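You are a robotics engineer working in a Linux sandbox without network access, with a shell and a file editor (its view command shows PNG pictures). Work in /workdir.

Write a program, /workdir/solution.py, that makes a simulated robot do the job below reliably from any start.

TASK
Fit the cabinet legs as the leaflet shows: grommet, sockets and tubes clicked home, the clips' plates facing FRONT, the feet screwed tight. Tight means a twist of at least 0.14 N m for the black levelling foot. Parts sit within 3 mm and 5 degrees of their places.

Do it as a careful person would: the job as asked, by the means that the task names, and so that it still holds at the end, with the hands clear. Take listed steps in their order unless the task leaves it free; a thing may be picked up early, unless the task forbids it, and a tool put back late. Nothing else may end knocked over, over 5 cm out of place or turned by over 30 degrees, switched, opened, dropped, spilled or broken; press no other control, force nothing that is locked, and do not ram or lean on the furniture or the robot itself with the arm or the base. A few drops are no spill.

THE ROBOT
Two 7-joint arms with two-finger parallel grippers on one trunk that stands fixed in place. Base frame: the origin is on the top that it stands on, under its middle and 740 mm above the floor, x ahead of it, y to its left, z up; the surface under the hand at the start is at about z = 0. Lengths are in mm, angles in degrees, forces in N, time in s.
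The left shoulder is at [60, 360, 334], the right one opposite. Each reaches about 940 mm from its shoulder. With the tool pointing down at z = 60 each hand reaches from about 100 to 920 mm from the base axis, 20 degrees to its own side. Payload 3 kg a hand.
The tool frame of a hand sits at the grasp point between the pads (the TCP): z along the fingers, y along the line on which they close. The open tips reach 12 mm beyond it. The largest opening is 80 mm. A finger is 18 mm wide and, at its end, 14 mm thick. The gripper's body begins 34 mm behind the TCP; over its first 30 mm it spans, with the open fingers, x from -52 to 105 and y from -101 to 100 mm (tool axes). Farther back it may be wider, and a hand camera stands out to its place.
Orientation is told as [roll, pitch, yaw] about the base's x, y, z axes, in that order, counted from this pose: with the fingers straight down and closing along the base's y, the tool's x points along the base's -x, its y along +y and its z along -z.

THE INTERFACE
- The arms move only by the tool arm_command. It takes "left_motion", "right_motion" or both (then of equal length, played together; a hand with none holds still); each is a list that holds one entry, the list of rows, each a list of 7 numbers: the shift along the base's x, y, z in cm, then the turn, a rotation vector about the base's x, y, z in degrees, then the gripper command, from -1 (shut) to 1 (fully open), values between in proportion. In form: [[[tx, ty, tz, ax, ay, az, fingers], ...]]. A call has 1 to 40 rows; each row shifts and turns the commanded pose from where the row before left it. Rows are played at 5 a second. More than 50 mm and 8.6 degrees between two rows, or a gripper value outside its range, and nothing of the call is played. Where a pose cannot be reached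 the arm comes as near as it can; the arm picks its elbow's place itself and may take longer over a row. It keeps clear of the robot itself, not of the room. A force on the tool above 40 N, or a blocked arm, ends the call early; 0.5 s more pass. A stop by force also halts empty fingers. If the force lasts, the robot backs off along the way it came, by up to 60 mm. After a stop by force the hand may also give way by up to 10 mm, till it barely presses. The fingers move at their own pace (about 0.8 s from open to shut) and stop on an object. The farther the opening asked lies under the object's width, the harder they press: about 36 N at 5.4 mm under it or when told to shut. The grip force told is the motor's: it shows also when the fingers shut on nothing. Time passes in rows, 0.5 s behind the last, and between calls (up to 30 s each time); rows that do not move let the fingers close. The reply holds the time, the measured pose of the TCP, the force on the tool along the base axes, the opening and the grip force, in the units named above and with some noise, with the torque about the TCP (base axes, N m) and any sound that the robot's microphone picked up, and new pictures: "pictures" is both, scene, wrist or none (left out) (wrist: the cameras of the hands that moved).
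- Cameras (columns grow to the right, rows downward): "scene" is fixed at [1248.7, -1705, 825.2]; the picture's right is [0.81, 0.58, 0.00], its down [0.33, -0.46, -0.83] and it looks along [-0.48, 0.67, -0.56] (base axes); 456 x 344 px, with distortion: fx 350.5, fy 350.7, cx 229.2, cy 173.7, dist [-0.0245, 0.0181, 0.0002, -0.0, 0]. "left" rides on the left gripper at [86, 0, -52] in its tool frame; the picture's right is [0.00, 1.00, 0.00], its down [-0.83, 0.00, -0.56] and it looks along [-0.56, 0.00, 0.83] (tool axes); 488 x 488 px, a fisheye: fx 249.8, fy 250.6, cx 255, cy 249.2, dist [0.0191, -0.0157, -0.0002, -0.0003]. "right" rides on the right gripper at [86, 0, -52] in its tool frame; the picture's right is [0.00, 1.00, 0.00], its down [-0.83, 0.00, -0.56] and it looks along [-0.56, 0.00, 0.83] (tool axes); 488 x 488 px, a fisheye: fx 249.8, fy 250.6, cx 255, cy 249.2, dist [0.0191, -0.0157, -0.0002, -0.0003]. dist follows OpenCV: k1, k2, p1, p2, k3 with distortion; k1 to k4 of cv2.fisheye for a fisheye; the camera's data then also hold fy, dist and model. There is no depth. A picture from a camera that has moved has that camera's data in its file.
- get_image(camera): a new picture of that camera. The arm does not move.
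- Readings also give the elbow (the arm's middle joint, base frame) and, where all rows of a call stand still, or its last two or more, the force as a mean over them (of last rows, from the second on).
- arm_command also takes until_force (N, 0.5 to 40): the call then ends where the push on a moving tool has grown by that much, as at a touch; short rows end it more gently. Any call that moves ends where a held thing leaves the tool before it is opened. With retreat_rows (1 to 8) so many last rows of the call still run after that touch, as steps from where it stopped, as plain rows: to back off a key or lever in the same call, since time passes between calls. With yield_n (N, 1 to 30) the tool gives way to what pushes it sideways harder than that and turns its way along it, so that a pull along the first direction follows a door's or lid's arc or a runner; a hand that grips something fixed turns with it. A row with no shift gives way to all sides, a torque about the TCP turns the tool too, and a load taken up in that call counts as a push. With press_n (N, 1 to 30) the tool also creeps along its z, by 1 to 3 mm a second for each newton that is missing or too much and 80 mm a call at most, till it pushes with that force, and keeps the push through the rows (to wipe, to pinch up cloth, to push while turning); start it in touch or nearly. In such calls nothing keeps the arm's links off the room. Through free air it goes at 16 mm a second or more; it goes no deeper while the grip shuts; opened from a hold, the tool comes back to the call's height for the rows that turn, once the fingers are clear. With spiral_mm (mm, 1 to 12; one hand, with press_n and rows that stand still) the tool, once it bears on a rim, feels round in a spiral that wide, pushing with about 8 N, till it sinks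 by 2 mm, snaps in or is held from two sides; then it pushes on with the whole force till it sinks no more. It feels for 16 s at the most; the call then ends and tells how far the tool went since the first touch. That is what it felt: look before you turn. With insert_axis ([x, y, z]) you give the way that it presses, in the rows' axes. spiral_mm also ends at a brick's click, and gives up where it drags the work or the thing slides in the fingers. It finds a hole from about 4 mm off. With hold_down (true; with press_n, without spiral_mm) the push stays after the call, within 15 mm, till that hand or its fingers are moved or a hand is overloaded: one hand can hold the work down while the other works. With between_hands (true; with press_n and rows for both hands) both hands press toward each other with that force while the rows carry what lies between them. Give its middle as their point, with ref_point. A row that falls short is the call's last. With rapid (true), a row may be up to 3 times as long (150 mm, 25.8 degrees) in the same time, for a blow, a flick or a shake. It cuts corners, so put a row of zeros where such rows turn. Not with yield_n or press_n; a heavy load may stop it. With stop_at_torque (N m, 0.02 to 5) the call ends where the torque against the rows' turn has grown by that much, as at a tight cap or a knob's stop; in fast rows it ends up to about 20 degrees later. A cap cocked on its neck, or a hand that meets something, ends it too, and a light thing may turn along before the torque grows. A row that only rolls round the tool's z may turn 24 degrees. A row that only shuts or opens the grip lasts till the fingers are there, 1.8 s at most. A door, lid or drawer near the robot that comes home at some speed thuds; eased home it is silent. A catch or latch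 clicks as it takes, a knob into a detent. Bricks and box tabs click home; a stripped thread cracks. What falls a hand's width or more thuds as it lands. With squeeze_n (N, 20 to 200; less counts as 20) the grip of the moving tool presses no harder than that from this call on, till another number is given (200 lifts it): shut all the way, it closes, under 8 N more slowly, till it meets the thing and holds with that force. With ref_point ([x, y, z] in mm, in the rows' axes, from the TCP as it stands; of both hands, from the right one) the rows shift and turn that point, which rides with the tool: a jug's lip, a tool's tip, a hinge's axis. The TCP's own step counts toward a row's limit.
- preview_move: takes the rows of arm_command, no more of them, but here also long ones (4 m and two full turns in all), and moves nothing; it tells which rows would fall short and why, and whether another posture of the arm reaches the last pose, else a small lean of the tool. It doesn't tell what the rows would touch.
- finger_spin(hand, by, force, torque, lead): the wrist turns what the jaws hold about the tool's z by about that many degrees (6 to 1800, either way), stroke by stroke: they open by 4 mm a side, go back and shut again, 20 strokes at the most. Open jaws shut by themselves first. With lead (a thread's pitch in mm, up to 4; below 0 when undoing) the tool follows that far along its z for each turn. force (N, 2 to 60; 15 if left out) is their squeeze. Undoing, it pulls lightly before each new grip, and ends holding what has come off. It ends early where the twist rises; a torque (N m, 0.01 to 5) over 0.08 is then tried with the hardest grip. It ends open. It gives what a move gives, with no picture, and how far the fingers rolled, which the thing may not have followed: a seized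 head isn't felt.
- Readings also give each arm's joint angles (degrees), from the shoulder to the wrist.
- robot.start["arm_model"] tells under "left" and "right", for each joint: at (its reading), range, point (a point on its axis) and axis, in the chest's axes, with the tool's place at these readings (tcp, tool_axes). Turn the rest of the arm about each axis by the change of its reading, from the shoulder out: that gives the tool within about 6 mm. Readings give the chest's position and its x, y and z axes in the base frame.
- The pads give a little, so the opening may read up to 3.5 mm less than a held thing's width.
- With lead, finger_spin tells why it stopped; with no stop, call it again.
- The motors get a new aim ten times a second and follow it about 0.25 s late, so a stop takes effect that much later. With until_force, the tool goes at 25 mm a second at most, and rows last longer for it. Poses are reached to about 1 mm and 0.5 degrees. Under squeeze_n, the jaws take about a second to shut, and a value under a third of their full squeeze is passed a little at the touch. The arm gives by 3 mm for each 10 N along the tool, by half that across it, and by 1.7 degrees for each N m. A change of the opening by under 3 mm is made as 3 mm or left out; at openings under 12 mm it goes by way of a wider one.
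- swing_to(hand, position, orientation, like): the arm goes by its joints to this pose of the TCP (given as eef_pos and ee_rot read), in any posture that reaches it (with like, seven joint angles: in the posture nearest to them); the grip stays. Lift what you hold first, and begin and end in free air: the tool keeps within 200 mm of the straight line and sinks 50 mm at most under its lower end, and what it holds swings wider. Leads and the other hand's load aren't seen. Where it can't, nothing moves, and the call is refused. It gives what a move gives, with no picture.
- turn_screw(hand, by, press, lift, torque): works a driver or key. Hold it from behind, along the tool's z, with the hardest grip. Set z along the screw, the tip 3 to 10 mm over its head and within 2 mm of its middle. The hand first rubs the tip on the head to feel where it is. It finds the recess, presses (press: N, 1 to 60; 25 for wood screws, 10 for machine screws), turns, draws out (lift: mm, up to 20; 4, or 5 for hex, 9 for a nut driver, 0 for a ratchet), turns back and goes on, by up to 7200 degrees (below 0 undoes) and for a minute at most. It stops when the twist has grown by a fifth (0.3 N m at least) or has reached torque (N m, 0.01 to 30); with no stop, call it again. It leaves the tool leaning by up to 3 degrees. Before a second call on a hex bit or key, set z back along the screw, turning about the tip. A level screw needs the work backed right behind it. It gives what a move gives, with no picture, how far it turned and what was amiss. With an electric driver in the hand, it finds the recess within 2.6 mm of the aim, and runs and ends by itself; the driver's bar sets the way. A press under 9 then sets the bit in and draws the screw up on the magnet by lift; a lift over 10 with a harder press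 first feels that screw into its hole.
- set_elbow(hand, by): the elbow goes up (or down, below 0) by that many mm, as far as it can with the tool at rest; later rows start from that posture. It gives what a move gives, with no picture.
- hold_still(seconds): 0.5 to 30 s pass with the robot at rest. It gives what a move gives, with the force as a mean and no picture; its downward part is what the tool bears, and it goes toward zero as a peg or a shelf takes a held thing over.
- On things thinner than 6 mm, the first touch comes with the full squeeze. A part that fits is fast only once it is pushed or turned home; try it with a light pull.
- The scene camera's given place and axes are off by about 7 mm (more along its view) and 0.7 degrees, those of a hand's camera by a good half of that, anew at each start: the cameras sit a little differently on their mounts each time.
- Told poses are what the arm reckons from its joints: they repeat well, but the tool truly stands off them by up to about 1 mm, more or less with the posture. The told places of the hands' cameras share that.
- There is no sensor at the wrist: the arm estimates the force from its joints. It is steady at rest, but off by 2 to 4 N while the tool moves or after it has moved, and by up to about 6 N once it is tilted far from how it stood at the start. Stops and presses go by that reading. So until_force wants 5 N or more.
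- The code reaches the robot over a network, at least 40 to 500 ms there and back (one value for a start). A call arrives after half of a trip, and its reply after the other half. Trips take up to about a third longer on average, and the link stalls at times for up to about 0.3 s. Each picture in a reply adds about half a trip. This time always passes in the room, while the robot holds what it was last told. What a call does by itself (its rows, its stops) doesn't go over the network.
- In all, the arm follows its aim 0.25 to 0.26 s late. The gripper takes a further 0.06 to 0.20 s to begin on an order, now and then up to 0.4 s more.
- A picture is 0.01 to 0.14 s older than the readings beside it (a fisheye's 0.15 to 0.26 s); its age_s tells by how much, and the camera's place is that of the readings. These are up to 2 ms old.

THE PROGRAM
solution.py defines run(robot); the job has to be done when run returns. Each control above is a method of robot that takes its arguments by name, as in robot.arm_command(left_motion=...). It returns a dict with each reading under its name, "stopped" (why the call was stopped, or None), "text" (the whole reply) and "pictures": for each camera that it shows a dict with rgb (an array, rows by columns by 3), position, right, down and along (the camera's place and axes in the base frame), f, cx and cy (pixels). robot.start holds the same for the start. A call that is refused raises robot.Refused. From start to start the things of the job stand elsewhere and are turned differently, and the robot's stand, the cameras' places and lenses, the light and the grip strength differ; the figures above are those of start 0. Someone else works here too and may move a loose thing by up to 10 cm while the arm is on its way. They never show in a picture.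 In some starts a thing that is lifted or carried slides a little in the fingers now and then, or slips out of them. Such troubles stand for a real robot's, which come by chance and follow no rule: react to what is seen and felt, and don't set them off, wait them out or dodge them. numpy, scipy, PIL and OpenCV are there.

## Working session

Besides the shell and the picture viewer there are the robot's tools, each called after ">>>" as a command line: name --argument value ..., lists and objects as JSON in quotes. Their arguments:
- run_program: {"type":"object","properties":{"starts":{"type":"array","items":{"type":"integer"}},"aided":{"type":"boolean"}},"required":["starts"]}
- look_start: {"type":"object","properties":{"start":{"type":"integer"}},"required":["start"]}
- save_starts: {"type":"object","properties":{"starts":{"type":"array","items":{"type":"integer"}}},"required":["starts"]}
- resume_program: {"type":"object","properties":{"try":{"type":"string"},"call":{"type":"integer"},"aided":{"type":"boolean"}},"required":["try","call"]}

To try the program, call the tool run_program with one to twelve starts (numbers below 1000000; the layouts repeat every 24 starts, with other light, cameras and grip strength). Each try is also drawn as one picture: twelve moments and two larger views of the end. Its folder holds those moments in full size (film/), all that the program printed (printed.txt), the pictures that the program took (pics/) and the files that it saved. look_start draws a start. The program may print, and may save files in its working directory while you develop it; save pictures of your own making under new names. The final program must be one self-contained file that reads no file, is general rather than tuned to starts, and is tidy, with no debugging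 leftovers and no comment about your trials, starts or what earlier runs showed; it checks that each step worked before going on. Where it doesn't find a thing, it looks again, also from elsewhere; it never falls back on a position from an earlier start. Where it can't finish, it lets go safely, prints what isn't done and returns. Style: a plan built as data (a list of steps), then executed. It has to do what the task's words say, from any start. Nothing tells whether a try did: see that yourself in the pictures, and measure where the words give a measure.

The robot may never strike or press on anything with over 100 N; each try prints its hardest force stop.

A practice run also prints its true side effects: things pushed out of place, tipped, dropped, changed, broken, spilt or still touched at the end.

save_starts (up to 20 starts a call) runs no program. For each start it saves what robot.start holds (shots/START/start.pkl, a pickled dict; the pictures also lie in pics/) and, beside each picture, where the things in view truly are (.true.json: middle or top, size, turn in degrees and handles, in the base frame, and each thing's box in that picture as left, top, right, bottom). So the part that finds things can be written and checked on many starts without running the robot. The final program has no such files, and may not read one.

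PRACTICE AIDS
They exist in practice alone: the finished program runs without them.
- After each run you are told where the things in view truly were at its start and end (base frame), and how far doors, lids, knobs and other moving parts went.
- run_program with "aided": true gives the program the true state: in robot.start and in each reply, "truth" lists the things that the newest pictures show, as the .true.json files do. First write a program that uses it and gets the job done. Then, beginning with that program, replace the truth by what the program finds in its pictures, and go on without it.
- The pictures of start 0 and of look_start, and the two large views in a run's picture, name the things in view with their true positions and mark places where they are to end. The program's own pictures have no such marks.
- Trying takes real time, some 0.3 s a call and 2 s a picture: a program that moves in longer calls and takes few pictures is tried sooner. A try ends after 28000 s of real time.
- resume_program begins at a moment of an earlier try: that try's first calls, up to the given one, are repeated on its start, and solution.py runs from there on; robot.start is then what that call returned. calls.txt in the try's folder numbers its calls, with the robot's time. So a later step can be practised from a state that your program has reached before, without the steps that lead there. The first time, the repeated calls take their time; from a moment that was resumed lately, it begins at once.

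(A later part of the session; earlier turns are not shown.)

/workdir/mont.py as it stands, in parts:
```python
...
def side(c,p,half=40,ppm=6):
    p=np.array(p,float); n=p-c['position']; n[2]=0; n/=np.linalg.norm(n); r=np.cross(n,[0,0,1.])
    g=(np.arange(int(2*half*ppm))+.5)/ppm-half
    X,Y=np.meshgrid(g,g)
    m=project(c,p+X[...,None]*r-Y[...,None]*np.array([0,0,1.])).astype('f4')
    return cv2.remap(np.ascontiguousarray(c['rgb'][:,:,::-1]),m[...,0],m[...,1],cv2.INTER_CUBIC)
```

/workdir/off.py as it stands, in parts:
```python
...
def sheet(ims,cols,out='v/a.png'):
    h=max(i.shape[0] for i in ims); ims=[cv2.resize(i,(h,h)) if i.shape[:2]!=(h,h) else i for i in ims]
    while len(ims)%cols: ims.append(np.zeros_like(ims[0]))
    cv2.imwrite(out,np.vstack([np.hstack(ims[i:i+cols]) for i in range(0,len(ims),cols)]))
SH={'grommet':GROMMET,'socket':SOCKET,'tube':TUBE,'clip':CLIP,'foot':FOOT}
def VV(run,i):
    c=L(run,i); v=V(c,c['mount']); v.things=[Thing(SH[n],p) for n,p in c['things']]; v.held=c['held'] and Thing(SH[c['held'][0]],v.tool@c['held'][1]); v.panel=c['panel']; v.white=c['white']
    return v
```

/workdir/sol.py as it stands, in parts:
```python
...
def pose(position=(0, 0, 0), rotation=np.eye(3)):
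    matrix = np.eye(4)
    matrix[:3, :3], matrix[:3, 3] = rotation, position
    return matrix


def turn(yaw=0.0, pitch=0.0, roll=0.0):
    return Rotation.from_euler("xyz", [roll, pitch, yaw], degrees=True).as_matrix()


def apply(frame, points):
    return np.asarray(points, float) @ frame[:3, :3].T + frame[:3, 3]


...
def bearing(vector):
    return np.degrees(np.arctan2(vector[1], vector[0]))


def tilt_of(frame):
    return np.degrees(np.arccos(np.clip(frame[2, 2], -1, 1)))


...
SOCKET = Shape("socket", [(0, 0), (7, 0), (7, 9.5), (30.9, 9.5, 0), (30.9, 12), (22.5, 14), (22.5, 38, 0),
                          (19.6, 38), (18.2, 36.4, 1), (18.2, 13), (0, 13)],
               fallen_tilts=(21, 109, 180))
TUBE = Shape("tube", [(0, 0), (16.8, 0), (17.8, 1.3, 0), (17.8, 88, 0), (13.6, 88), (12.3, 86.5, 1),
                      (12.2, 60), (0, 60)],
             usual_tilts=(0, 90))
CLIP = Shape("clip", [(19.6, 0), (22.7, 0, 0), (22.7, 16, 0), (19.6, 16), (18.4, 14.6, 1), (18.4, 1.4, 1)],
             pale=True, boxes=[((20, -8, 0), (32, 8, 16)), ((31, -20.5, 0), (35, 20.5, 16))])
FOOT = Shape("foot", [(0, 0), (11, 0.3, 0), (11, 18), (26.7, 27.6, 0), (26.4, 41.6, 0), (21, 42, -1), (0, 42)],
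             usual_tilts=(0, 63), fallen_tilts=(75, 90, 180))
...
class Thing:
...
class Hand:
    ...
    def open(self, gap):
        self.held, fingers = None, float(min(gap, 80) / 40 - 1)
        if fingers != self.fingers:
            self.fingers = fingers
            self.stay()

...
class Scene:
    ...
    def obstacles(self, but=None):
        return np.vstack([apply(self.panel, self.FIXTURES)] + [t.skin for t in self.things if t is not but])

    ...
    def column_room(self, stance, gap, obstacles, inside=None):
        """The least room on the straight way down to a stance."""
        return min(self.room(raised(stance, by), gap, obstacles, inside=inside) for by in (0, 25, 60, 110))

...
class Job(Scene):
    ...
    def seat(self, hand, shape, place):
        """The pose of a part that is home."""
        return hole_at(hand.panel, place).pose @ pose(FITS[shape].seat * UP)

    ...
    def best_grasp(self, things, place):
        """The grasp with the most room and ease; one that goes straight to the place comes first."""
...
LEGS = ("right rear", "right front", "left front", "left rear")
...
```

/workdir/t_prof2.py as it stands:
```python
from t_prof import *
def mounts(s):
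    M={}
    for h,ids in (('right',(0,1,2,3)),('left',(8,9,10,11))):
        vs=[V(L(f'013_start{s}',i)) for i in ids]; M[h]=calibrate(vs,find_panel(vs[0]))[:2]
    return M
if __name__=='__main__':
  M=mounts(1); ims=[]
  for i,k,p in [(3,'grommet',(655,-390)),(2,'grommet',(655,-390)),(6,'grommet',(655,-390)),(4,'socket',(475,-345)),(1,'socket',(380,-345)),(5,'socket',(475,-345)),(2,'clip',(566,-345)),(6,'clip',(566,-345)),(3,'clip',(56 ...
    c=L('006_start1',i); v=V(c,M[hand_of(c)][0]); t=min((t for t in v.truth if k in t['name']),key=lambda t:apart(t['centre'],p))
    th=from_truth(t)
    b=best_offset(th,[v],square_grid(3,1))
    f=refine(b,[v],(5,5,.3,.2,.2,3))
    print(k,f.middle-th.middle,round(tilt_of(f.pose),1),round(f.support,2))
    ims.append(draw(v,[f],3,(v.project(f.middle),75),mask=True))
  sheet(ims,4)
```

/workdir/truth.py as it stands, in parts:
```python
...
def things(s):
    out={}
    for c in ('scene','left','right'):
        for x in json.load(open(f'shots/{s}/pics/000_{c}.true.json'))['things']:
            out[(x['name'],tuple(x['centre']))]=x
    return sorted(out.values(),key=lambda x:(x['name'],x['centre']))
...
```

```bash
cd /workdir && ls runs | tail -3 && grep -v '^grip' runs/016_start1/exp.txt | sed 's/  */ /g; s/\[ /[/g; s/ gap / g/; s/ clip None//; s/\.0 / /g' | cut -c1-150
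```

```text
015_start6
015_start9
016_start1
right rear
touch [397.8 -222. 143.6 -59.9] F [0.7, 0.2, 0.0] Mz -0.13 g53.9 q3 41 fz 130 rel -73 tube 84 1 stopped in row 6 (left hand): the force on the tool ch
turned 200 [398.6 -220.5 141.9 -205.5] F [-0.1, 5.6, 5.0] Mz -0.07 g53.6 q3 57 fz 128 rel 88 tube 83 0 
turned 400 [397.6 -221.3 139.3 -205.1] F [0.1, 4.0, 5.9] Mz -0.24 g53.9 q3 55 fz 126 rel -112 tube 83 0 
turned 600 [398.2 -220.6 138.1 -205.1] F [-0.8, 6.1, 5.4] Mz -0.12 g53.9 q3 53 fz 124 rel 48 tube 83 0 
turned 800 [397.6 -221.5 136.4 -205.2] F [2.2, 3.0, 6.2] Mz 0.01 g53.9 q3 51 fz 123 rel -151 tube 82 1 
turned 1000 [397.1 -221. 134.1 -205.2] F [-0.7, 4.7, 5.5] Mz -0.09 g53.9 q3 50 fz 121 rel 9 tube 82 0 
1005 [397.7 -224.1 135. -90.3] F [-4.5, 9.0, 27.1] Mz 0.03 g53.9 q3 30 fz 121 rel 4 tube 82 1 
1010 [397.5 -224. 135. -95.3] F [-3.4, 7.6, 26.6] Mz 0.17 g53.9 q3 31 fz 121 rel -1 tube 82 1 
1015 [397.3 -224.2 134.9 -100.2] F [-6.3, 8.9, 25.7] Mz -0.09 g53.9 q3 32 fz 121 rel -6 tube 82 1 
1020 [397.3 -224.1 134.9 -105.2] F [-4.6, 7.6, 29.0] Mz -0.16 g53.9 q3 33 fz 121 rel -11 tube 82 1 
1025 [397.2 -224. 134.7 -110.1] F [-3.5, 9.4, 26.2] Mz -0.08 g53.9 q3 34 fz 121 rel -15 tube 82 1 
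1030 [397. -223.7 134.6 -115.3] F [-5.3, 8.5, 27.0] Mz -0.32 g53.9 q3 35 fz 121 rel -21 tube 82 1 
1035 [396.9 -223.5 134.5 -120.2] F [-3.0, 9.0, 28.3] Mz -0.11 g53.9 q3 36 fz 121 rel -26 tube 82 1 
1040 [396.9 -223.2 134.7 -125.4] F [-3.6, 6.1, 27.2] Mz 0.1 g53.9 q3 36 fz 121 rel -31 tube 82 1 
1045 [396.8 -223.1 134.6 -130.1] F [-4.1, 6.5, 24.3] Mz -0.03 g53.9 q3 37 fz 121 rel -35 tube 82 1 
1050 [397.1 -223.3 134.5 -135.4] F [-4.6, 10.4, 28.7] Mz -0.15 g53.9 q3 38 fz 120 rel -41 tube 82 1 
1055 [396.9 -222.8 134.4 -140.2] F [-4.7, 9.3, 25.9] Mz -0.12 g53.9 q3 39 fz 120 rel -46 tube 82 1 
1060 [397.1 -222.8 134.4 -145.2] F [-5.4, 10.1, 26.6] Mz 0.28 g53.9 q3 40 fz 120 rel -51 tube 82 1 
1065 [397.1 -222.4 134.3 -150.2] F [-5.2, 9.7, 26.6] Mz 0.13 g53.9 q3 40 fz 120 rel -56 tube 82 1 
1069 [397.2 -222.5 134.3 -154.7] F [-5.2, 9.8, 25.7] Mz 0.19 g53.9 q3 41 fz 120 rel -59 tube 81 1 
1074 [397.4 -222.5 134.2 -159.9] F [-7.1, 9.3, 27.8] Mz 0.1 g53.9 q3 42 fz 120 rel -64 tube 81 1 
1080 [397.4 -222.4 134.2 -165. ] F [-4.9, 9.1, 26.0] Mz 0.15 g53.9 q3 42 fz 120 rel -69 tube 81 1 
1084 [397.6 -222.5 134.1 -169.5] F [-3.1, 12.2, 28.0] Mz 0.39 g53.9 q3 43 fz 120 rel -72 tube 79 1 
1089 [397.8 -222.7 134.2 -174.6] F [-5.5, 9.9, 27.1] Mz 0.22 g53.9 q3 44 fz 120 rel -72 tube 74 1 
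1094 [397.8 -222.7 134.2 -179.6] F [-4.1, 11.6, 24.2] Mz 0.23 g53.9 q3 45 fz 120 rel -72 tube 69 1 
1099 [398.1 -222.9 134.2 -184.5] F [-3.9, 9.4, 27.9] Mz 0.36 g53.9 q3 45 fz 120 rel -72 tube 64 1 
eased [397.7 -222.3 134.3 -184.8] F [0.9, 2.8, 0.8] Mz 0.17 g53.9 q3 45 fz 120 rel -72 tube 64 1 stopped in row 2 (left hand): the force on the tool c
open [397.8 -222.2 134.2 -185.3] F [0.5, 1.2, 0.3] Mz 0.04 g65.8 q3 46 fz 120 rel -72 tube 64 1 
back [397.5 -222.1 134.3 -180.5] F [0.2, 0.0, -0.5] Mz 0.01 g53.9 q3 45 fz 121 rel -73 tube 69 1 
back [397.7 -222. 134.3 -175.7] F [1.0, 0.8, -0.8] Mz -0.2 g53.9 q3 44 fz 121 rel -72 tube 73 1 
back [397.6 -222. 134.3 -170.7] F [1.0, -0.5, -0.5] Mz -0.04 g53.9 q3 43 fz 121 rel -72 tube 78 1 
right front
touch [562.6 -221.4 143.5 -49.2] F [-0.4, 0.6, -1.5] Mz 0.03 g53.4 q3 -12 fz 129 rel 7 tube 87 0 clip 89 stopped in row 6 (left hand): the force on th
turned 200 [562. -221.2 140.6 -195. ] F [-1.8, 3.6, 5.8] Mz 0.03 g53.9 q3 17 fz 128 rel 168 tube 86 0 clip 89 
turned 400 [562.6 -221.7 139.6 -194.4] F [-0.5, 1.7, 4.1] Mz 0.12 g53.9 q3 20 fz 126 rel -32 tube 86 0 clip 89 
turned 600 [562.1 -220.5 137.2 -194.6] F [-0.9, 1.7, 7.1] Mz 0.16 g53.9 q3 22 fz 124 rel 128 tube 86 0 clip 89 
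turned 800 [561.9 -220.8 135.3 -194.8] F [-0.3, 1.4, 7.5] Mz 0.02 g53.6 q3 26 fz 123 rel -72 tube 86 0 clip 89 
turned 1000 [562. -221. 135. -194.5] F [1.2, 1.2, 5.5] Mz 0.1 g53.4 q3 27 fz 121 rel 89 tube 86 0 clip 89 
1005 [562.1 -222.7 134.3 -90.4] F [-7.6, 6.8, 26.5] Mz 0.08 g53.1 q3 12 fz 121 rel 83 tube 86 1 clip 89 seen -1.5 0.72
1010 [562.2 -222.7 134.2 -95.4] F [-6.7, 7.1, 25.9] Mz 0 g53.1 q3 12 fz 121 rel 78 tube 86 1 clip 88 seen -1.7 0.69
1015 [562.1 -222.5 134.1 -100.3] F [-5.3, 4.3, 27.2] Mz 0.02 g53.1 q3 13 fz 121 rel 74 tube 86 1 clip 88 seen -1.9 0.69
1020 [562.2 -222.7 134.1 -105.4] F [-6.1, 8.4, 27.8] Mz 0 g53.1 q3 14 fz 121 rel 68 tube 86 1 clip 88 seen -1.6 0.60
1025 [562. -222.4 134. -110.4] F [-5.0, 6.6, 25.7] Mz 0.16 g53.1 q3 15 fz 121 rel 63 tube 86 1 clip 88 seen -1.5 0.65
1030 [562.1 -222.4 133.8 -115.3] F [-6.0, 6.9, 27.8] Mz 0.02 g53.1 q3 16 fz 121 rel 58 tube 86 1 clip 88 seen -1.4 0.72
1035 [561.8 -222. 133.6 -120.3] F [-6.1, 7.8, 27.0] Mz 0.11 g53.1 q3 17 fz 121 rel 53 tube 86 1 clip 88 seen -1.6 0.67
1040 [562. -221.8 133.6 -125.5] F [-4.7, 6.7, 26.9] Mz -0.03 g53.1 q3 18 fz 120 rel 48 tube 86 0 clip 88 seen -1.6 0.68
1045 [561.9 -221.7 133.5 -130.3] F [-4.6, 7.5, 27.5] Mz 0.04 g53.1 q3 18 fz 120 rel 43 tube 86 0 clip 88 seen -1.7 0.68
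1050 [562. -221.6 133.4 -135.5] F [-4.8, 7.8, 27.1] Mz 0.01 g53.1 q3 19 fz 120 rel 39 tube 85 0 clip 88 seen -1.6 0.67
1056 [562.1 -221.9 133.3 -140.5] F [-5.9, 6.8, 27.4] Mz 0.03 g53.1 q3 20 fz 120 rel 34 tube 85 1 clip 88 seen -1.7 0.68
1060 [562.1 -221.9 133.3 -145.2] F [-5.6, 7.0, 28.2] Mz -0.03 g53.1 q3 21 fz 120 rel 29 tube 85 1 clip 88 seen -1.8 0.65
1065 [562.1 -221.9 133.2 -150.1] F [-5.0, 7.4, 26.4] Mz 0.01 g53.1 q3 21 fz 120 rel 24 tube 85 1 clip 88 seen -1.9 0.64
1070 [562.6 -222. 133.2 -155. ] F [-6.1, 7.9, 26.4] Mz 0.04 g53.1 q3 22 fz 120 rel 20 tube 85 1 clip 88 seen -2 0.63
1075 [562.5 -221.9 133.1 -159.9] F [-5.3, 7.2, 27.2] Mz 0.38 g53.1 q3 23 fz 120 rel 15 tube 85 1 clip 87 seen -2.1 0.62
1080 [562.6 -221.7 133.1 -165. ] F [-5.4, 5.2, 25.8] Mz 0.39 g53.1 q3 24 fz 120 rel 10 tube 84 0 clip 87 seen -2.9 0.66
1085 [562.6 -221.9 133.1 -169.6] F [-3.5, 6.2, 26.2] Mz 0.2 g53.1 q3 24 fz 120 rel 8 tube 82 0 clip 85 seen -4.6 0.63
1090 [563.1 -222. 133.1 -174.8] F [-6.2, 7.3, 27.1] Mz 0.4 g53.1 q3 25 fz 120 rel 8 tube 77 1 clip 80 seen -9.5 0.63
1095 [562.7 -221.7 133. -179.8] F [-5.0, 6.2, 26.6] Mz 0.26 g53.1 q3 26 fz 120 rel 8 tube 72 1 clip 75 seen -14.6 0.64
1100 [562.9 -222.1 133. -184.8] F [-3.1, 6.0, 26.1] Mz 0.35 g53.1 q3 27 fz 120 rel 8 tube 67 1 clip 70 seen -19.6 0.63
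eased [562.6 -221.7 133.2 -185. ] F [0.9, 0.3, 1.1] Mz -0.02 g53.1 q3 27 fz 120 rel 7 tube 67 0 clip 70 stopped in row 2 (left hand): the force on the
open [561.7 -220.8 133.3 -185.5] F [0.6, 0.3, -1.0] Mz 0 g66.1 q3 27 fz 120 rel 7 tube 67 0 clip 70 
back [561.9 -220.8 133.4 -180.8] F [0.3, 1.0, 0.3] Mz -0.14 g53.1 q3 26 fz 120 rel 8 tube 71 0 clip 74 
back [561.7 -220.8 133.5 -175.4] F [1.3, 1.3, 1.0] Mz -0.11 g53.1 q3 26 fz 120 rel 7 tube 77 0 clip 80 
back [561.7 -220.9 133.5 -170.7] F [0.9, 1.8, 1.7] Mz -0.19 g53.1 q3 25 fz 120 rel 7 tube 82 0 clip 84 
left front
touch [562. 139.2 143.3 -83.9] F [-0.3, 0.3, -0.7] Mz 0.07 g53.9 q3 8 fz 129 rel 23 tube 10 0 clip 97 stopped in row 6 (left hand): the force on the t
turned 200 [562.9 138.5 141. -169. ] F [2.8, 2.2, 4.5] Mz 0.05 g53.9 q3 24 fz 128 rel -177 tube 10 0 clip 97 
turned 400 [562.2 138.9 138.9 -169.2] F [-0.1, -0.6, 5.3] Mz 0.09 g53.9 q3 26 fz 126 rel -16 tube 9 0 clip 97 
turned 600 [562.8 138.5 137.1 -169.1] F [1.5, 1.1, 5.0] Mz 0.09 g53.6 q3 28 fz 124 rel 144 tube 9 0 clip 97 
turned 800 [562.3 138. 135.8 -169.3] F [1.0, 2.7, 8.7] Mz 0.01 g53.1 q3 29 fz 123 rel -56 tube 9 1 clip 97 
turned 1000 [562.2 139.2 133.4 -169.5] F [0.7, 2.3, 6.3] Mz -0.16 g53.1 q3 31 fz 121 rel 104 tube 9 0 clip 96 
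1005 [562.2 137.7 134.9 -90.1] F [-6.0, 4.0, 26.8] Mz -0.21 g53.9 q3 18 fz 121 rel 99 tube 9 0 clip 96 seen 6 0.64
1010 [562.4 137.7 134.8 -95.1] F [-4.9, 2.0, 24.8] Mz -0.06 g53.9 q3 19 fz 121 rel 94 tube 9 0 clip 96 seen 6.3 0.65
1016 [562.2 137.8 134.7 -100.4] F [-5.8, 3.0, 27.7] Mz -0.12 g53.9 q3 20 fz 121 rel 88 tube 9 0 clip 96 seen 6.6 0.64
1020 [562.3 137.8 134.7 -105.2] F [-5.7, 3.1, 26.5] Mz 0.05 g53.9 q3 20 fz 121 rel 83 tube 9 0 clip 96 seen 6.3 0.64
1025 [562.2 137.7 134.6 -110.3] F [-4.8, 4.1, 24.5] Mz 0.09 g53.9 q3 21 fz 121 rel 79 tube 9 0 clip 96 seen 6.2 0.63
1030 [562.3 137.7 134.5 -115.2] F [-7.6, 2.9, 28.6] Mz -0.15 g53.9 q3 22 fz 121 rel 74 tube 9 0 clip 96 seen 6.1 0.65
1035 [562.1 137.6 134.5 -120.2] F [-7.5, 4.3, 27.8] Mz 0 g53.9 q3 23 fz 120 rel 70 tube 8 0 clip 96 seen 6.1 0.66
1040 [562.2 137.4 134.4 -125. ] F [-5.9, 5.1, 25.9] Mz 0.07 g53.9 q3 24 fz 120 rel 65 tube 8 0 clip 96 seen 6 0.67
1045 [562.1 137.7 134.4 -130.2] F [-4.5, 2.8, 26.6] Mz -0.11 g53.9 q3 25 fz 120 rel 60 tube 8 0 clip 96 seen 6 0.65
1050 [562.5 137.6 134. -134.9] F [-7.8, 3.6, 27.5] Mz 0.01 g53.9 q3 26 fz 120 rel 55 tube 8 0 clip 96 seen 6.1 0.64
1055 [562.4 137.5 134. -139.9] F [-7.2, 5.6, 26.5] Mz -0.02 g53.9 q3 26 fz 120 rel 50 tube 8 0 clip 96 seen 6 0.65
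1060 [562.6 137.9 133.9 -145. ] F [-7.5, 4.2, 26.0] Mz 0.14 g53.9 q3 28 fz 120 rel 45 tube 8 0 clip 96 seen 5.9 0.64
1065 [562.4 137.7 133.9 -149.9] F [-4.6, 4.7, 28.1] Mz 0.03 g53.9 q3 28 fz 120 rel 40 tube 8 0 clip 96 seen 5.9 0.65
1070 [562.6 137.8 133.8 -154.9] F [-6.0, 3.7, 27.5] Mz 0.06 g53.9 q3 29 fz 120 rel 35 tube 8 1 clip 96 seen 5.8 0.67
1075 [562.6 137.8 133.8 -159.9] F [-6.4, 4.8, 27.2] Mz 0.23 g53.9 q3 30 fz 120 rel 30 tube 8 1 clip 95 seen 5.5 0.65
1080 [562.6 137.9 133.7 -164.7] F [-6.1, 4.5, 26.3] Mz 0.13 g53.9 q3 31 fz 120 rel 26 tube 7 1 clip 95 seen 5.1 0.66
1085 [562.6 138.1 133.7 -169.6] F [-4.2, 4.4, 26.8] Mz 0.17 g53.9 q3 32 fz 120 rel 23 tube 5 1 clip 93 seen 2.7 0.67
1090 [562.6 138.3 134. -174.8] F [-3.9, 3.2, 26.3] Mz 0.34 g53.9 q3 33 fz 120 rel 23 tube 0 1 clip 88 seen -2.3 0.68
1095 [562.7 138.3 134. -179.6] F [-5.5, 3.4, 26.6] Mz 0.3 g53.9 q3 34 fz 120 rel 23 tube -5 1 clip 83 seen -7.1 0.68
1100 [562.8 138.3 134. -184.6] F [-4.2, 4.0, 27.8] Mz 0.24 g53.9 q3 35 fz 120 rel 23 tube -10 1 clip 78 seen -12.2 0.68
eased [561.8 138.5 134.1 -184.7] F [2.0, -1.0, 0.8] Mz 0.12 g53.9 q3 35 fz 120 rel 23 tube -10 0 clip 78 stopped in row 2 (left hand): the force on th
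open [560.9 138.6 134.1 -185.3] F [1.0, 0.4, 0.4] Mz -0.2 g65.8 q3 35 fz 120 rel 23 tube -10 0 clip 77 
back [562.2 138.4 134. -180.6] F [-0.2, 2.4, -0.7] Mz -0.11 g53.9 q3 34 fz 120 rel 23 tube -6 0 clip 82 
back [562.2 138.6 134. -175.2] F [0.1, 0.3, -0.8] Mz -0.01 g53.9 q3 33 fz 120 rel 23 tube 0 0 clip 87 
back [562.2 138.5 134. -170.1] F [0.6, 1.4, 0.1] Mz -0.26 g53.9 q3 32 fz 120 rel 23 tube 5 0 clip 92 
left rear
touch [398.2 138.8 142.7 -78.1] F [0.7, 1.0, -4.5] Mz -0.2 g52.8 q3 39 fz 129 rel 127 tube 31 0 stopped in row 6 (left hand): the force on the tool ch
turned 200 [398.7 138.5 141.4 -178.5] F [2.7, 2.1, 6.8] Mz 0.05 g53.9 q3 30 fz 128 rel -72 tube 30 0 
turned 400 [398.1 139.3 139. -178.5] F [1.9, 3.7, 7.2] Mz 0.08 g53.9 q3 25 fz 126 rel 88 tube 30 0 
turned 600 [398.6 139. 138.3 -178.3] F [1.6, 3.6, 4.7] Mz -0.29 g53.6 q3 22 fz 124 rel -111 tube 30 0 
turned 800 [398.3 139. 135.2 -178.7] F [1.3, 2.8, 7.5] Mz 0.01 g53.1 q3 21 fz 123 rel 48 tube 30 0 
turned 1000 [398.5 138.5 133.8 -178.7] F [0.9, 1.1, 7.6] Mz 0.12 g53.1 q3 19 fz 121 rel -152 tube 30 0 
1005 [399. 137.5 133.5 -90.2] F [-4.1, 5.3, 27.0] Mz 0.04 g53.4 q3 20 fz 121 rel -157 tube 30 1 
1010 [398.9 137.4 133.4 -95.4] F [-4.7, 6.8, 25.0] Mz 0.08 g53.4 q3 20 fz 121 rel -162 tube 30 1 
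1015 [399. 137.6 133.3 -100.7] F [-6.1, 4.2, 28.3] Mz -0.03 g53.4 q3 20 fz 121 rel -167 tube 30 1 
1020 [399.1 137.6 133.3 -105.6] F [-5.1, 5.1, 25.9] Mz 0.17 g53.4 q3 21 fz 121 rel -172 tube 30 1 
1025 [398.8 137.2 133.2 -110.5] F [-5.8, 6.8, 29.9] Mz 0.02 g53.4 q3 21 fz 121 rel -177 tube 30 1 
1030 [398.7 137.6 133.1 -115.4] F [-4.4, 6.0, 25.6] Mz -0.05 g53.4 q3 21 fz 121 rel 178 tube 30 1 
1035 [398.6 137.6 133.1 -120.3] F [-3.5, 5.8, 26.3] Mz -0.04 g53.4 q3 21 fz 121 rel 173 tube 30 1 
1040 [398.7 137.6 133. -125.6] F [-4.2, 6.1, 26.6] Mz -0.25 g53.4 q3 21 fz 120 rel 169 tube 29 1 
1045 [398.6 137.8 132.9 -130.3] F [-3.7, 6.2, 26.4] Mz -0.05 g53.4 q3 21 fz 120 rel 164 tube 29 1 
1050 [398.6 138. 132.9 -135.2] F [-3.6, 5.3, 27.0] Mz 0.05 g53.4 q3 21 fz 120 rel 159 tube 29 0 
1055 [398.8 138.2 132.8 -140.2] F [-2.9, 4.9, 25.9] Mz -0.04 g53.4 q3 21 fz 120 rel 154 tube 29 0 
1060 [398.8 138.3 132.7 -145.4] F [-4.0, 4.7, 24.4] Mz 0.08 g53.4 q3 21 fz 120 rel 149 tube 29 0 
1065 [398.9 138.3 132.7 -150.3] F [-5.0, 6.4, 28.6] Mz 0.17 g53.4 q3 21 fz 120 rel 144 tube 29 0 
1070 [399. 138.5 132.8 -154.9] F [-4.2, 4.0, 24.7] Mz 0.16 g53.4 q3 21 fz 120 rel 140 tube 29 0 
1075 [399. 138.5 132.7 -160.1] F [-4.4, 7.0, 28.3] Mz 0.35 g53.4 q3 21 fz 120 rel 135 tube 29 0 
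1080 [399.1 138.5 132.7 -164.9] F [-3.4, 5.1, 25.7] Mz 0.13 g53.4 q3 21 fz 120 rel 130 tube 29 0 
1084 [399.3 138.5 132.7 -169.7] F [-4.4, 4.7, 28.1] Mz 0.28 g53.4 q3 21 fz 120 rel 128 tube 26 0 
1090 [399.4 138.5 132.7 -175. ] F [-4.8, 4.4, 25.3] Mz 0.29 g53.4 q3 21 fz 120 rel 128 tube 21 0 
1094 [399.4 138.4 132.6 -179.9] F [-4.3, 5.3, 28.2] Mz 0.45 g53.4 q3 21 fz 120 rel 128 tube 16 0 
1100 [399.4 138.1 132.6 -184.9] F [-2.8, 6.8, 25.2] Mz 0.35 g53.4 q3 22 fz 120 rel 128 tube 11 0 
eased [398.7 138.4 132.7 -185. ] F [3.2, 2.6, 1.4] Mz 0.09 g53.4 q3 22 fz 120 rel 128 tube 11 0 stopped in row 2 (left hand): the force on the tool ch
open [397.2 138.4 132.3 -185.5] F [0.1, -0.3, -0.6] Mz 0.02 g66.4 q3 22 fz 120 rel 128 tube 11 0 
back [398.4 139.1 133.5 -180.8] F [2.1, 1.3, -0.2] Mz -0.18 g53.4 q3 22 fz 120 rel 127 tube 16 0 
back [398.2 138.9 133.5 -175.8] F [1.2, 1.9, -0.2] Mz -0.23 g53.4 q3 22 fz 120 rel 127 tube 21 0 
back [398.2 138.8 133.5 -170.6] F [0.2, 1.4, -1.8] Mz -0.11 g53.4 q3 22 fz 120 rel 128 tube 26 0 
```

```bash
cd /workdir && cat truth.py | head -30; grep -n "def from_truth" -A14 t_prof*.py t_search.py | head -40; python3 - <<'E'
import json
T=json.load(open('shots/9/pics/000_scene.true.json'))
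print(str(T)[:700])
E
```

```text
import json,glob
def things(s):
    out={}
    for c in ('scene','left','right'):
        for x in json.load(open(f'shots/{s}/pics/000_{c}.true.json'))['things']:
            out[(x['name'],tuple(x['centre']))]=x
    return sorted(out.values(),key=lambda x:(x['name'],x['centre']))
if __name__=='__main__':
    for s in list(range(28))+[48,49]:
        T=things(s)
        y0=[x['centre'][1] for x in T if 'panel' in x['name'] or 'board' in x['name']][0]
        print('==',s,'y0',y0)
        for n in ('tube','foot','socket','clip','grommet','panel','board'):
            L=[x for x in T if n in x['name']]
            if L: print('   ',n,'; '.join(f"{x['centre'][0]:.0f},{x['centre'][1]-y0:.0f},{x['centre'][2]:.0f} y{x['yaw']:.0f} t{x['tilt']}" for x in L))
        o=[x['name'] for x in T if not any(n in x['name'] for n in ('tube','foot','socket','clip','grommet','panel','board'))]
        if o: print('   other',o)
t_prof.py:3:def from_truth(t):
t_prof.py-4-    for k,s in SH.items():
t_prof.py-5-        if k in t['name']:
t_prof.py-6-            R=turn(t['yaw']-90 if k=='clip' else 0)
t_prof.py-7-            return Thing(s,pose(np.array(t['centre'])-s.middle-(R[:,0]*6 if k=='clip' else 0),R))
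t_prof.py-8-if __name__=='__main__':
t_prof.py-9-  ims=[]
t_prof.py-10-  for r,i,k in [('008_start2',0,'grommet'),('008_start2',4,'grommet'),('008_start2',8,'socket'),('008_start2',12,'socket'),('009_start2',0,'tube'),('009_start2',2,'tube'),('009_start2',6,'clip'),('009_start2',8,'clip'),('009_start2',12,'foot'),('009_start2',14,'foot'),('010_start2',15,'clip'),('008_start2',15,'socket')]:
t_prof.py-11-    v=V(L(r,i)); t=min((t for t in v.truth if k in t['name']),key=lambda t:apart(t['centre'],v.tool[:3,3]))
t_prof.py-12-    th=from_truth(t)
t_prof.py-13-    b=best_offset(th,[v],square_grid(8,1))
t_prof.py-14-    f=refine(b,[v],(5,5,5,1,1,3),windows=(6,4,3,2,2,2,1.5,1.5))
t_prof.py-15-    print(k,f.middle-th.middle,round(tilt_of(f.pose),1),round(f.support,2))
t_prof.py-16-    ims.append(draw(v,[f],2.5,(v.project(f.middle),90),mask=True))
t_prof.py-17-  sheet(ims,4)
{'time_s': 0.0, 'things': [{'name': 'white plinth clip', 'centre': [570.0, -399.0, 17.0], 'size': [46.0, 58.0, 16.0], 'yaw': -138.0, 'tilt': 0, 'foot_top_z': [9.0, 25.0], 'box': [288, 130, 299, 138]}, {'name': 'white plinth clip', 'centre': [566.0, -490.0, 17.0], 'size': [46.0, 58.0, 16.0], 'yaw': 90.0, 'tilt': 0, 'foot_top_z': [9.0, 25.0], 'box': [278, 136, 291, 144]}, {'name': 'grey leg socket', 'centre': [380.0, -395.0, 29.0], 'size': [62.0, 62.0, 38.0], 'yaw': 90.0, 'tilt': 0, 'foot_top_z': [10.0, 48.0], 'box': [257, 118, 269, 126]}, {'name': 'black leg tube', 'centre': [371.0, 200.0, 27.0], 'size': [36.0, 36.0, 88.0], 'yaw': 142.0, 'tilt': 90, 'foot_top_z': [9.0, 45.0], 'box': [305, 91,
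```

```bash
cd /workdir && cat > lay.py <<'E'
from off import *
import truth as TR, types
def from_truth(t,flip=0):
    k=t['name'].split()[-1]
    if k not in SH: return None
    s=SH[k]; c=np.array(t['centre'],float)
    if t['tilt']<5: R=turn(t['yaw']-90 if k=='clip' else 0); c=c-(R[:,0]*6 if k=='clip' else 0)
    else: R=turn(t['yaw']-90+180*flip*(k=='tube'),t['tilt'])
    return Thing(s,pose(c-R@s.middle,R))
def job_for(s,seed=0):
    rng=np.random.default_rng(seed*100+s)
    rb=types.SimpleNamespace(start=pickle.load(open(f'shots/{s}/start.pkl','rb'))); rb.start.setdefault('stopped',None); rb.start.setdefault('text','')
    j=Job(rb); T=TR.things(s); p=[t for t in T if 'panel' in t['name']][0]['centre']
    j.panel=pose((p[0],p[1],27))
    for h in j.hands: h.panel=j.panel
    j.loose=[x for x in (from_truth(t,rng.integers(2)) for t in T) if x]
    return j
if __name__=='__main__':
    ims=[]
    for s in range(24):
        j=job_for(s); im=np.full((400,400,3),255,'u1'); y0=j.panel[1,3]
        f=lambda p:np.stack([400-(p[...,1]-y0-180),780-p[...,0]-20],-1).astype(np.int32)
        for q in f(apply(j.panel,j.FIXTURES)): cv2.circle(im,tuple(q),1,(180,180,180),-1)
        for t in j.loose: cv2.fillConvexPoly(im,cv2.convexHull(f(t.skin)),{TUBE:(0,0,200),FOOT:(200,0,0)}.get(t.shape,(0,150,0)) if tilt_of(t.pose)>5 else (90,90,90))
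        cv2.putText(im,f'{s} y0={y0:.0f}',(5,25),0,0.9,(0,0,0),2); cv2.rectangle(im,(0,0),(399,399),(0,0,0),2); ims.append(cv2.resize(im,(250,250),interpolation=cv2.INTER_AREA))
    sheet(ims,6)
E
python3 lay.py
```

```text
Traceback (most recent call last):
  File "/workdir/lay.py", line 21, in <module>
    j=job_for(s); im=np.full((400,400,3),255,'u1'); y0=j.panel[1,3]
  File "/workdir/lay.py", line 13, in job_for
    j=Job(rb); T=TR.things(s); p=[t for t in T if 'panel' in t['name']][0]['centre']
                                 ~~~~~~~~~~~~~~~~~~~~~~~~~~~~~~~~~~~~~~^^^
IndexError: list index out of range
```

View /workdir/v/a.png

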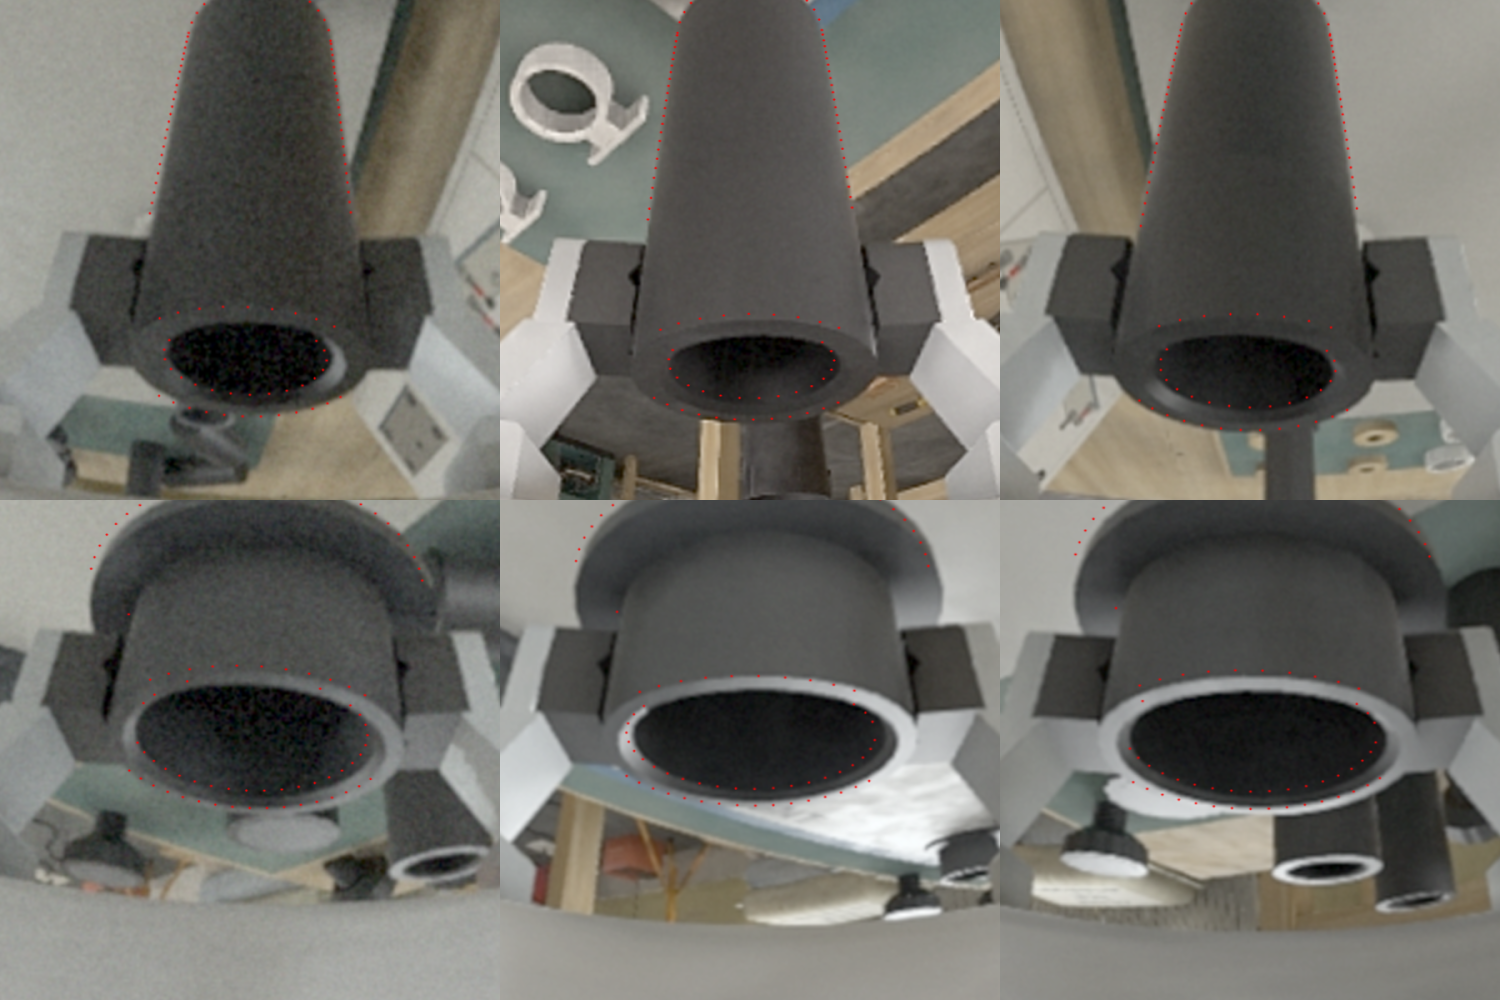

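```bash
cd /workdir && python3 - <<'E'
import truth as TR
for s in range(24):
    T=TR.things(s)
    if not [t for t in T if 'panel' in t['name']] or len(T)!=16: print(s,len(T),sorted({t['name'] for t in T}),[t['centre'] for t in T if 'board' in t['name']])
E
sed -i "s/p=\[t for t in T if 'panel' in t\['name'\]\]\[0\]\['centre'\]/p=(480,[t for t in T if 'panel' in t['name'] or 'board' in t['name']][0]['centre'][1])/" lay.py && python3 lay.py && echo ok
```

```text
7 16 ['black leg tube', 'black levelling foot', 'grey leg socket', 'joinery job board', 'white plinth clip', 'white waste grommet'] [[515.0, 10.0, 10.0]]
9 16 ['black leg tube', 'black levelling foot', 'grey leg socket', 'joinery job board', 'white plinth clip', 'white waste grommet'] [[515.0, -90.0, 10.0]]
11 16 ['black leg tube', 'black levelling foot', 'grey leg socket', 'joinery job board', 'white plinth clip', 'white waste grommet'] [[515.0, 10.0, 10.0]]
16 16 ['black leg tube', 'black levelling foot', 'grey leg socket', 'joinery job board', 'white plinth clip', 'white waste grommet'] [[515.0, 10.0, 10.0]]
23 16 ['black leg tube', 'black levelling foot', 'grey leg socket', 'joinery job board', 'white plinth clip', 'white waste grommet'] [[515.0, 10.0, 10.0]]
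ok
```

View /workdir/v/a.png

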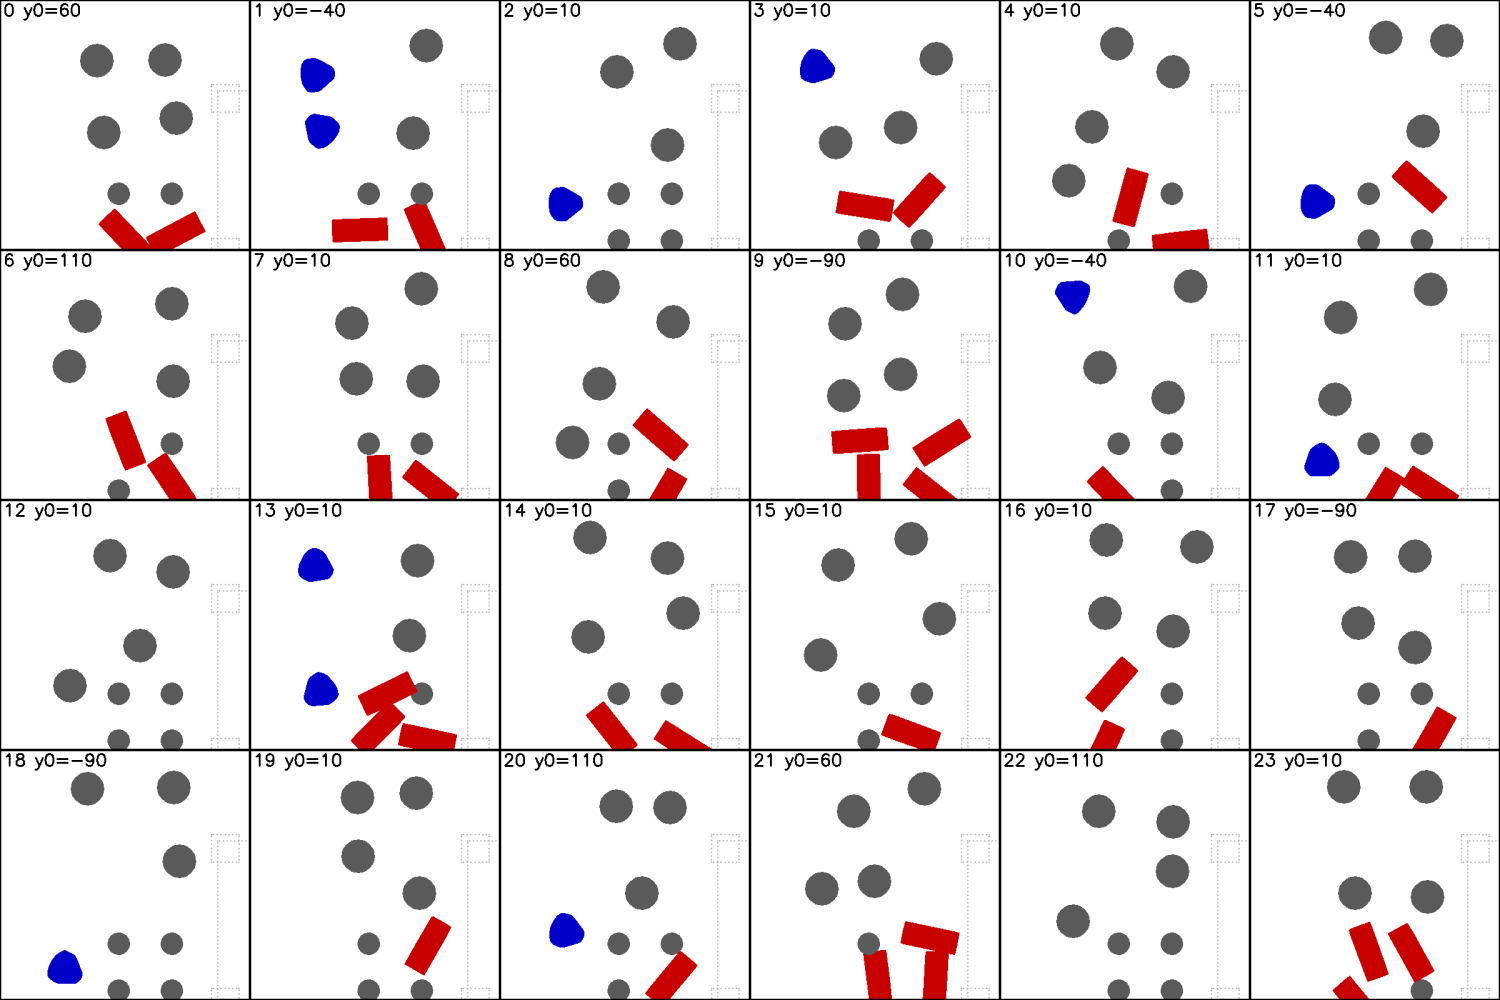

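```bash
cd /workdir && python3 - <<'E'
from off import *
for run,i in (('015_start1',20),('015_start9',20),('015_start6',20),('015_start2',20)):
    v=VV(run,i)
    for t in v.things:
        if tilt_of(t.pose)>10:
            import truth as TR
            u=min(TR.things(int(run.split('start')[1])),key=lambda u:np.linalg.norm(t.middle-u['centre']))
            print(run,t.shape.name,np.round(t.middle),round(bearing(t.pose[:3,2])),u['yaw'],u['tilt'])
E
grep -h INSPECT runs/015_start*/log.txt | cut -c1-150
```

```text
015_start1 foot [556. 430.  19.] 69 -44.0 60
015_start1 foot [641. 428.  20.] 91 -173.0 61
015_start1 tube [392. 363.  27.] 32 -178.0 90
015_start1 tube [392. 259.  27.] 120 -67.0 90
015_start9 tube [453. 184.  27.] 33 32.0 90
015_start9 tube [372. 200.  27.] 143 142.0 90
015_start9 tube [455. 315.  27.] 4 -176.0 90
015_start9 tube [391. 299.  27.] -87 91.0 90
015_start6 tube [455. 489.  27.] -68 -69.0 90
015_start6 tube [392. 416.  27.] 122 -56.0 90
015_start2 foot [434. 482.  19.] 88 -176.0 61
INSPECT tube [389.8 366.7  27. ] tilt 90.0 sup 0.57 ERR [-0.2 -0.3  0. ] ttilt 90 heading 31
INSPECT tube [388.9 256.8  27. ] tilt 90.0 sup 0.53 ERR [-1.1 -1.2  0. ] ttilt 90 heading 120
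INSPECT foot [640.8 428.2  20.3] tilt 62.1 sup 0.62 ERR [-0.2  0.2  0.3] ttilt 61 heading 91
INSPECT foot [557.2 430.6  19.9] tilt 61.3 sup 0.64 ERR [ 0.2 -0.4 -0.1] ttilt 60 heading 67
INSPECT foot [433.8 481.   20.1] tilt 61.6 sup 0.66 ERR [-0.2  0.   0.1] ttilt 61 heading 88
INSPECT tube [386.1 412.7  27. ] tilt 90.0 sup 0.36 ERR [ 0.1 -0.3  0. ] ttilt 90 heading 124
INSPECT tube [451.1 489.3  27. ] tilt 90.0 sup 0.56 ERR [-0.9  1.3  0. ] ttilt 90 heading 111
INSPECT tube [492.1   9.5  45. ] tilt 90.0 sup 0.64 ERR [ 0.1 -0.5  0. ] ttilt 90 heading -99
INSPECT tube [492.2   9.5  45. ] tilt 90.0 sup 0.56 ERR [ 0.2 -0.5  0. ] ttilt 90 heading -99
INSPECT tube [450.6 183.6  27. ] tilt 90.0 sup 0.48 ERR [-0.4 -1.4  0. ] ttilt 90 heading -148
```

```bash
cd /workdir && sed -i "s/R=turn(t\['yaw'\]-90+180\*flip\*(k=='tube'),t\['tilt'\])/R=turn(t['yaw']+180*flip if k=='tube' else t['yaw']-90,t['tilt'])/" lay.py && cat > t_plan.py <<'E'
from lay import *
from multiprocessing import Pool
def one(a):
    s,seed=a; j=job_for(s,seed); out=[]
    j.loose=[t for t in j.loose if t.shape in (TUBE,FOOT,CLIP)]
    for pl in LEGS: j.fitted[SOCKET,pl]=Thing(SOCKET,j.seat(j.hands[0],SOCKET,pl))
    for shape in (TUBE,FOOT):
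        for pl in LEGS:
            try: g=j.best_grasp([t for t in j.loose if t.shape is shape],pl)
            except Setback as e: out.append('NONE'); continue
            room=j.column_room(g.stance,g.opening,j.obstacles(but=g.thing),g.thing)
            if g.swing or room<6 or g.hand.side=='right': out.append(f"{shape.name[0]}{g.hand.side[0]} p{g.stance[4]:.0f}>{g.stance[4]+g.swing:.0f} o{g.opening:.0f} r{room:.0f} m{g.merit:.0f}")
            j.loose.remove(g.thing); j.fitted[shape,pl]=Thing(shape,j.seat(g.hand,shape,pl)); j.busy=g.hand
    return f"{s}.{seed}: "+' | '.join(out)
if __name__=='__main__':
    t=time.time()
    with Pool(8) as p:
        for r in p.map(one,[(s,0) for s in range(24)]): print(r)
    print(time.time()-t)
E
nproc; OMP_NUM_THREADS=1 OPENBLAS_NUM_THREADS=1 python3 t_plan.py
```

```text
2
0.0: tl p-15>75 o46 r6 m-34 | tl p45>-45 o58 r4 m-34
1.0: tr p0>0 o58 r24 m9 | tl p35>-55 o58 r8 m-32 | tl p30>-60 o58 r-5 m-103 | fl p-5>55 o76 r17 m-26 | fl p45>-16 o76 r16 m-23
2.0: fl p45>-16 o76 r16 m-23
3.0: tr p0>0 o58 r24 m8 | tl p30>-60 o58 r-2 m-102 | NONE | fl p45>-16 o76 r16 m-23
4.0: tr p-15>75 o46 r7 m-35 | tl p-15>75 o58 r-9 m-112
5.0: tr p0>0 o58 r24 m9 | tr p0>0 o58 r24 m7 | tl p25>-65 o58 r-10 m-108 | fl p45>-18 o76 r17 m-23
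6.0: tl p-15>75 o58 r9 m-34 | tl p40>-50 o58 r-8 m-107
7.0: tl p45>-45 o58 r16 m-23 | tl p20>-70 o58 r-10 m-108
8.0: tl p-15>75 o58 r7 m-33 | tl p-15>75 o58 r-4 m-106
9.0: tr p40>-50 o46 r-1 m-100 | tr p-15>75 o58 r7 m-35 | tl p40>-50 o58 r-3 m-104 | tl p40>-50 o58 r-11 m-109
10.0: tr p0>0 o58 r24 m9 | tr p0>0 o58 r24 m11 | tl p35>-55 o58 r14 m-29 | fl p-20>49 o76 r16 m-26
11.0: tl p25>-65 o58 r-2 m-104 | tl p20>-70 o58 r-9 m-108 | fl p35>-25 o76 r18 m-23
12.0: 
13.0: tr p-15>75 o46 r2 m-41 | tl p25>-65 o46 r-5 m-105 | tl p-15>75 o58 r-4 m-105 | fl p45>-15 o76 r16 m-23 | fl p35>-25 o76 r18 m-23
14.0: tl p45>-45 o58 r16 m-24 | tr p35>-55 o58 r7 m-35
15.0: tl p30>-60 o58 r4 m-35
16.0: tr p0>0 o58 r32 m8 | tr p-20>70 o58 r15 m-28 | tl p40>-50 o58 r13 m-31
17.0: tr p0>0 o58 r24 m8 | tr p0>0 o58 r32 m8 | tl p40>-50 o58 r-8 m-107
18.0: tr p0>0 o58 r24 m9 | tr p0>0 o58 r24 m10 | tr p0>0 o58 r32 m8 | fl p45>-16 o76 r16 m-23
19.0: tr p0>0 o58 r24 m8 | tl p30>-60 o58 r-2 m-100
20.0: tl p40>-50 o58 r-10 m-113 | fl p45>-16 o76 r16 m-23
21.0: tl p45>-45 o58 r16 m-23 | tl p35>-55 o58 r-7 m-105 | tl p35>-55 o58 r-14 m-111
22.0: 
23.0: tr p0>0 o58 r30 m8 | tl p45>-45 o58 r16 m-28 | tl p25>-65 o58 r-5 m-105 | tl p25>-65 o58 r-10 m-108
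60.23642420768738
```

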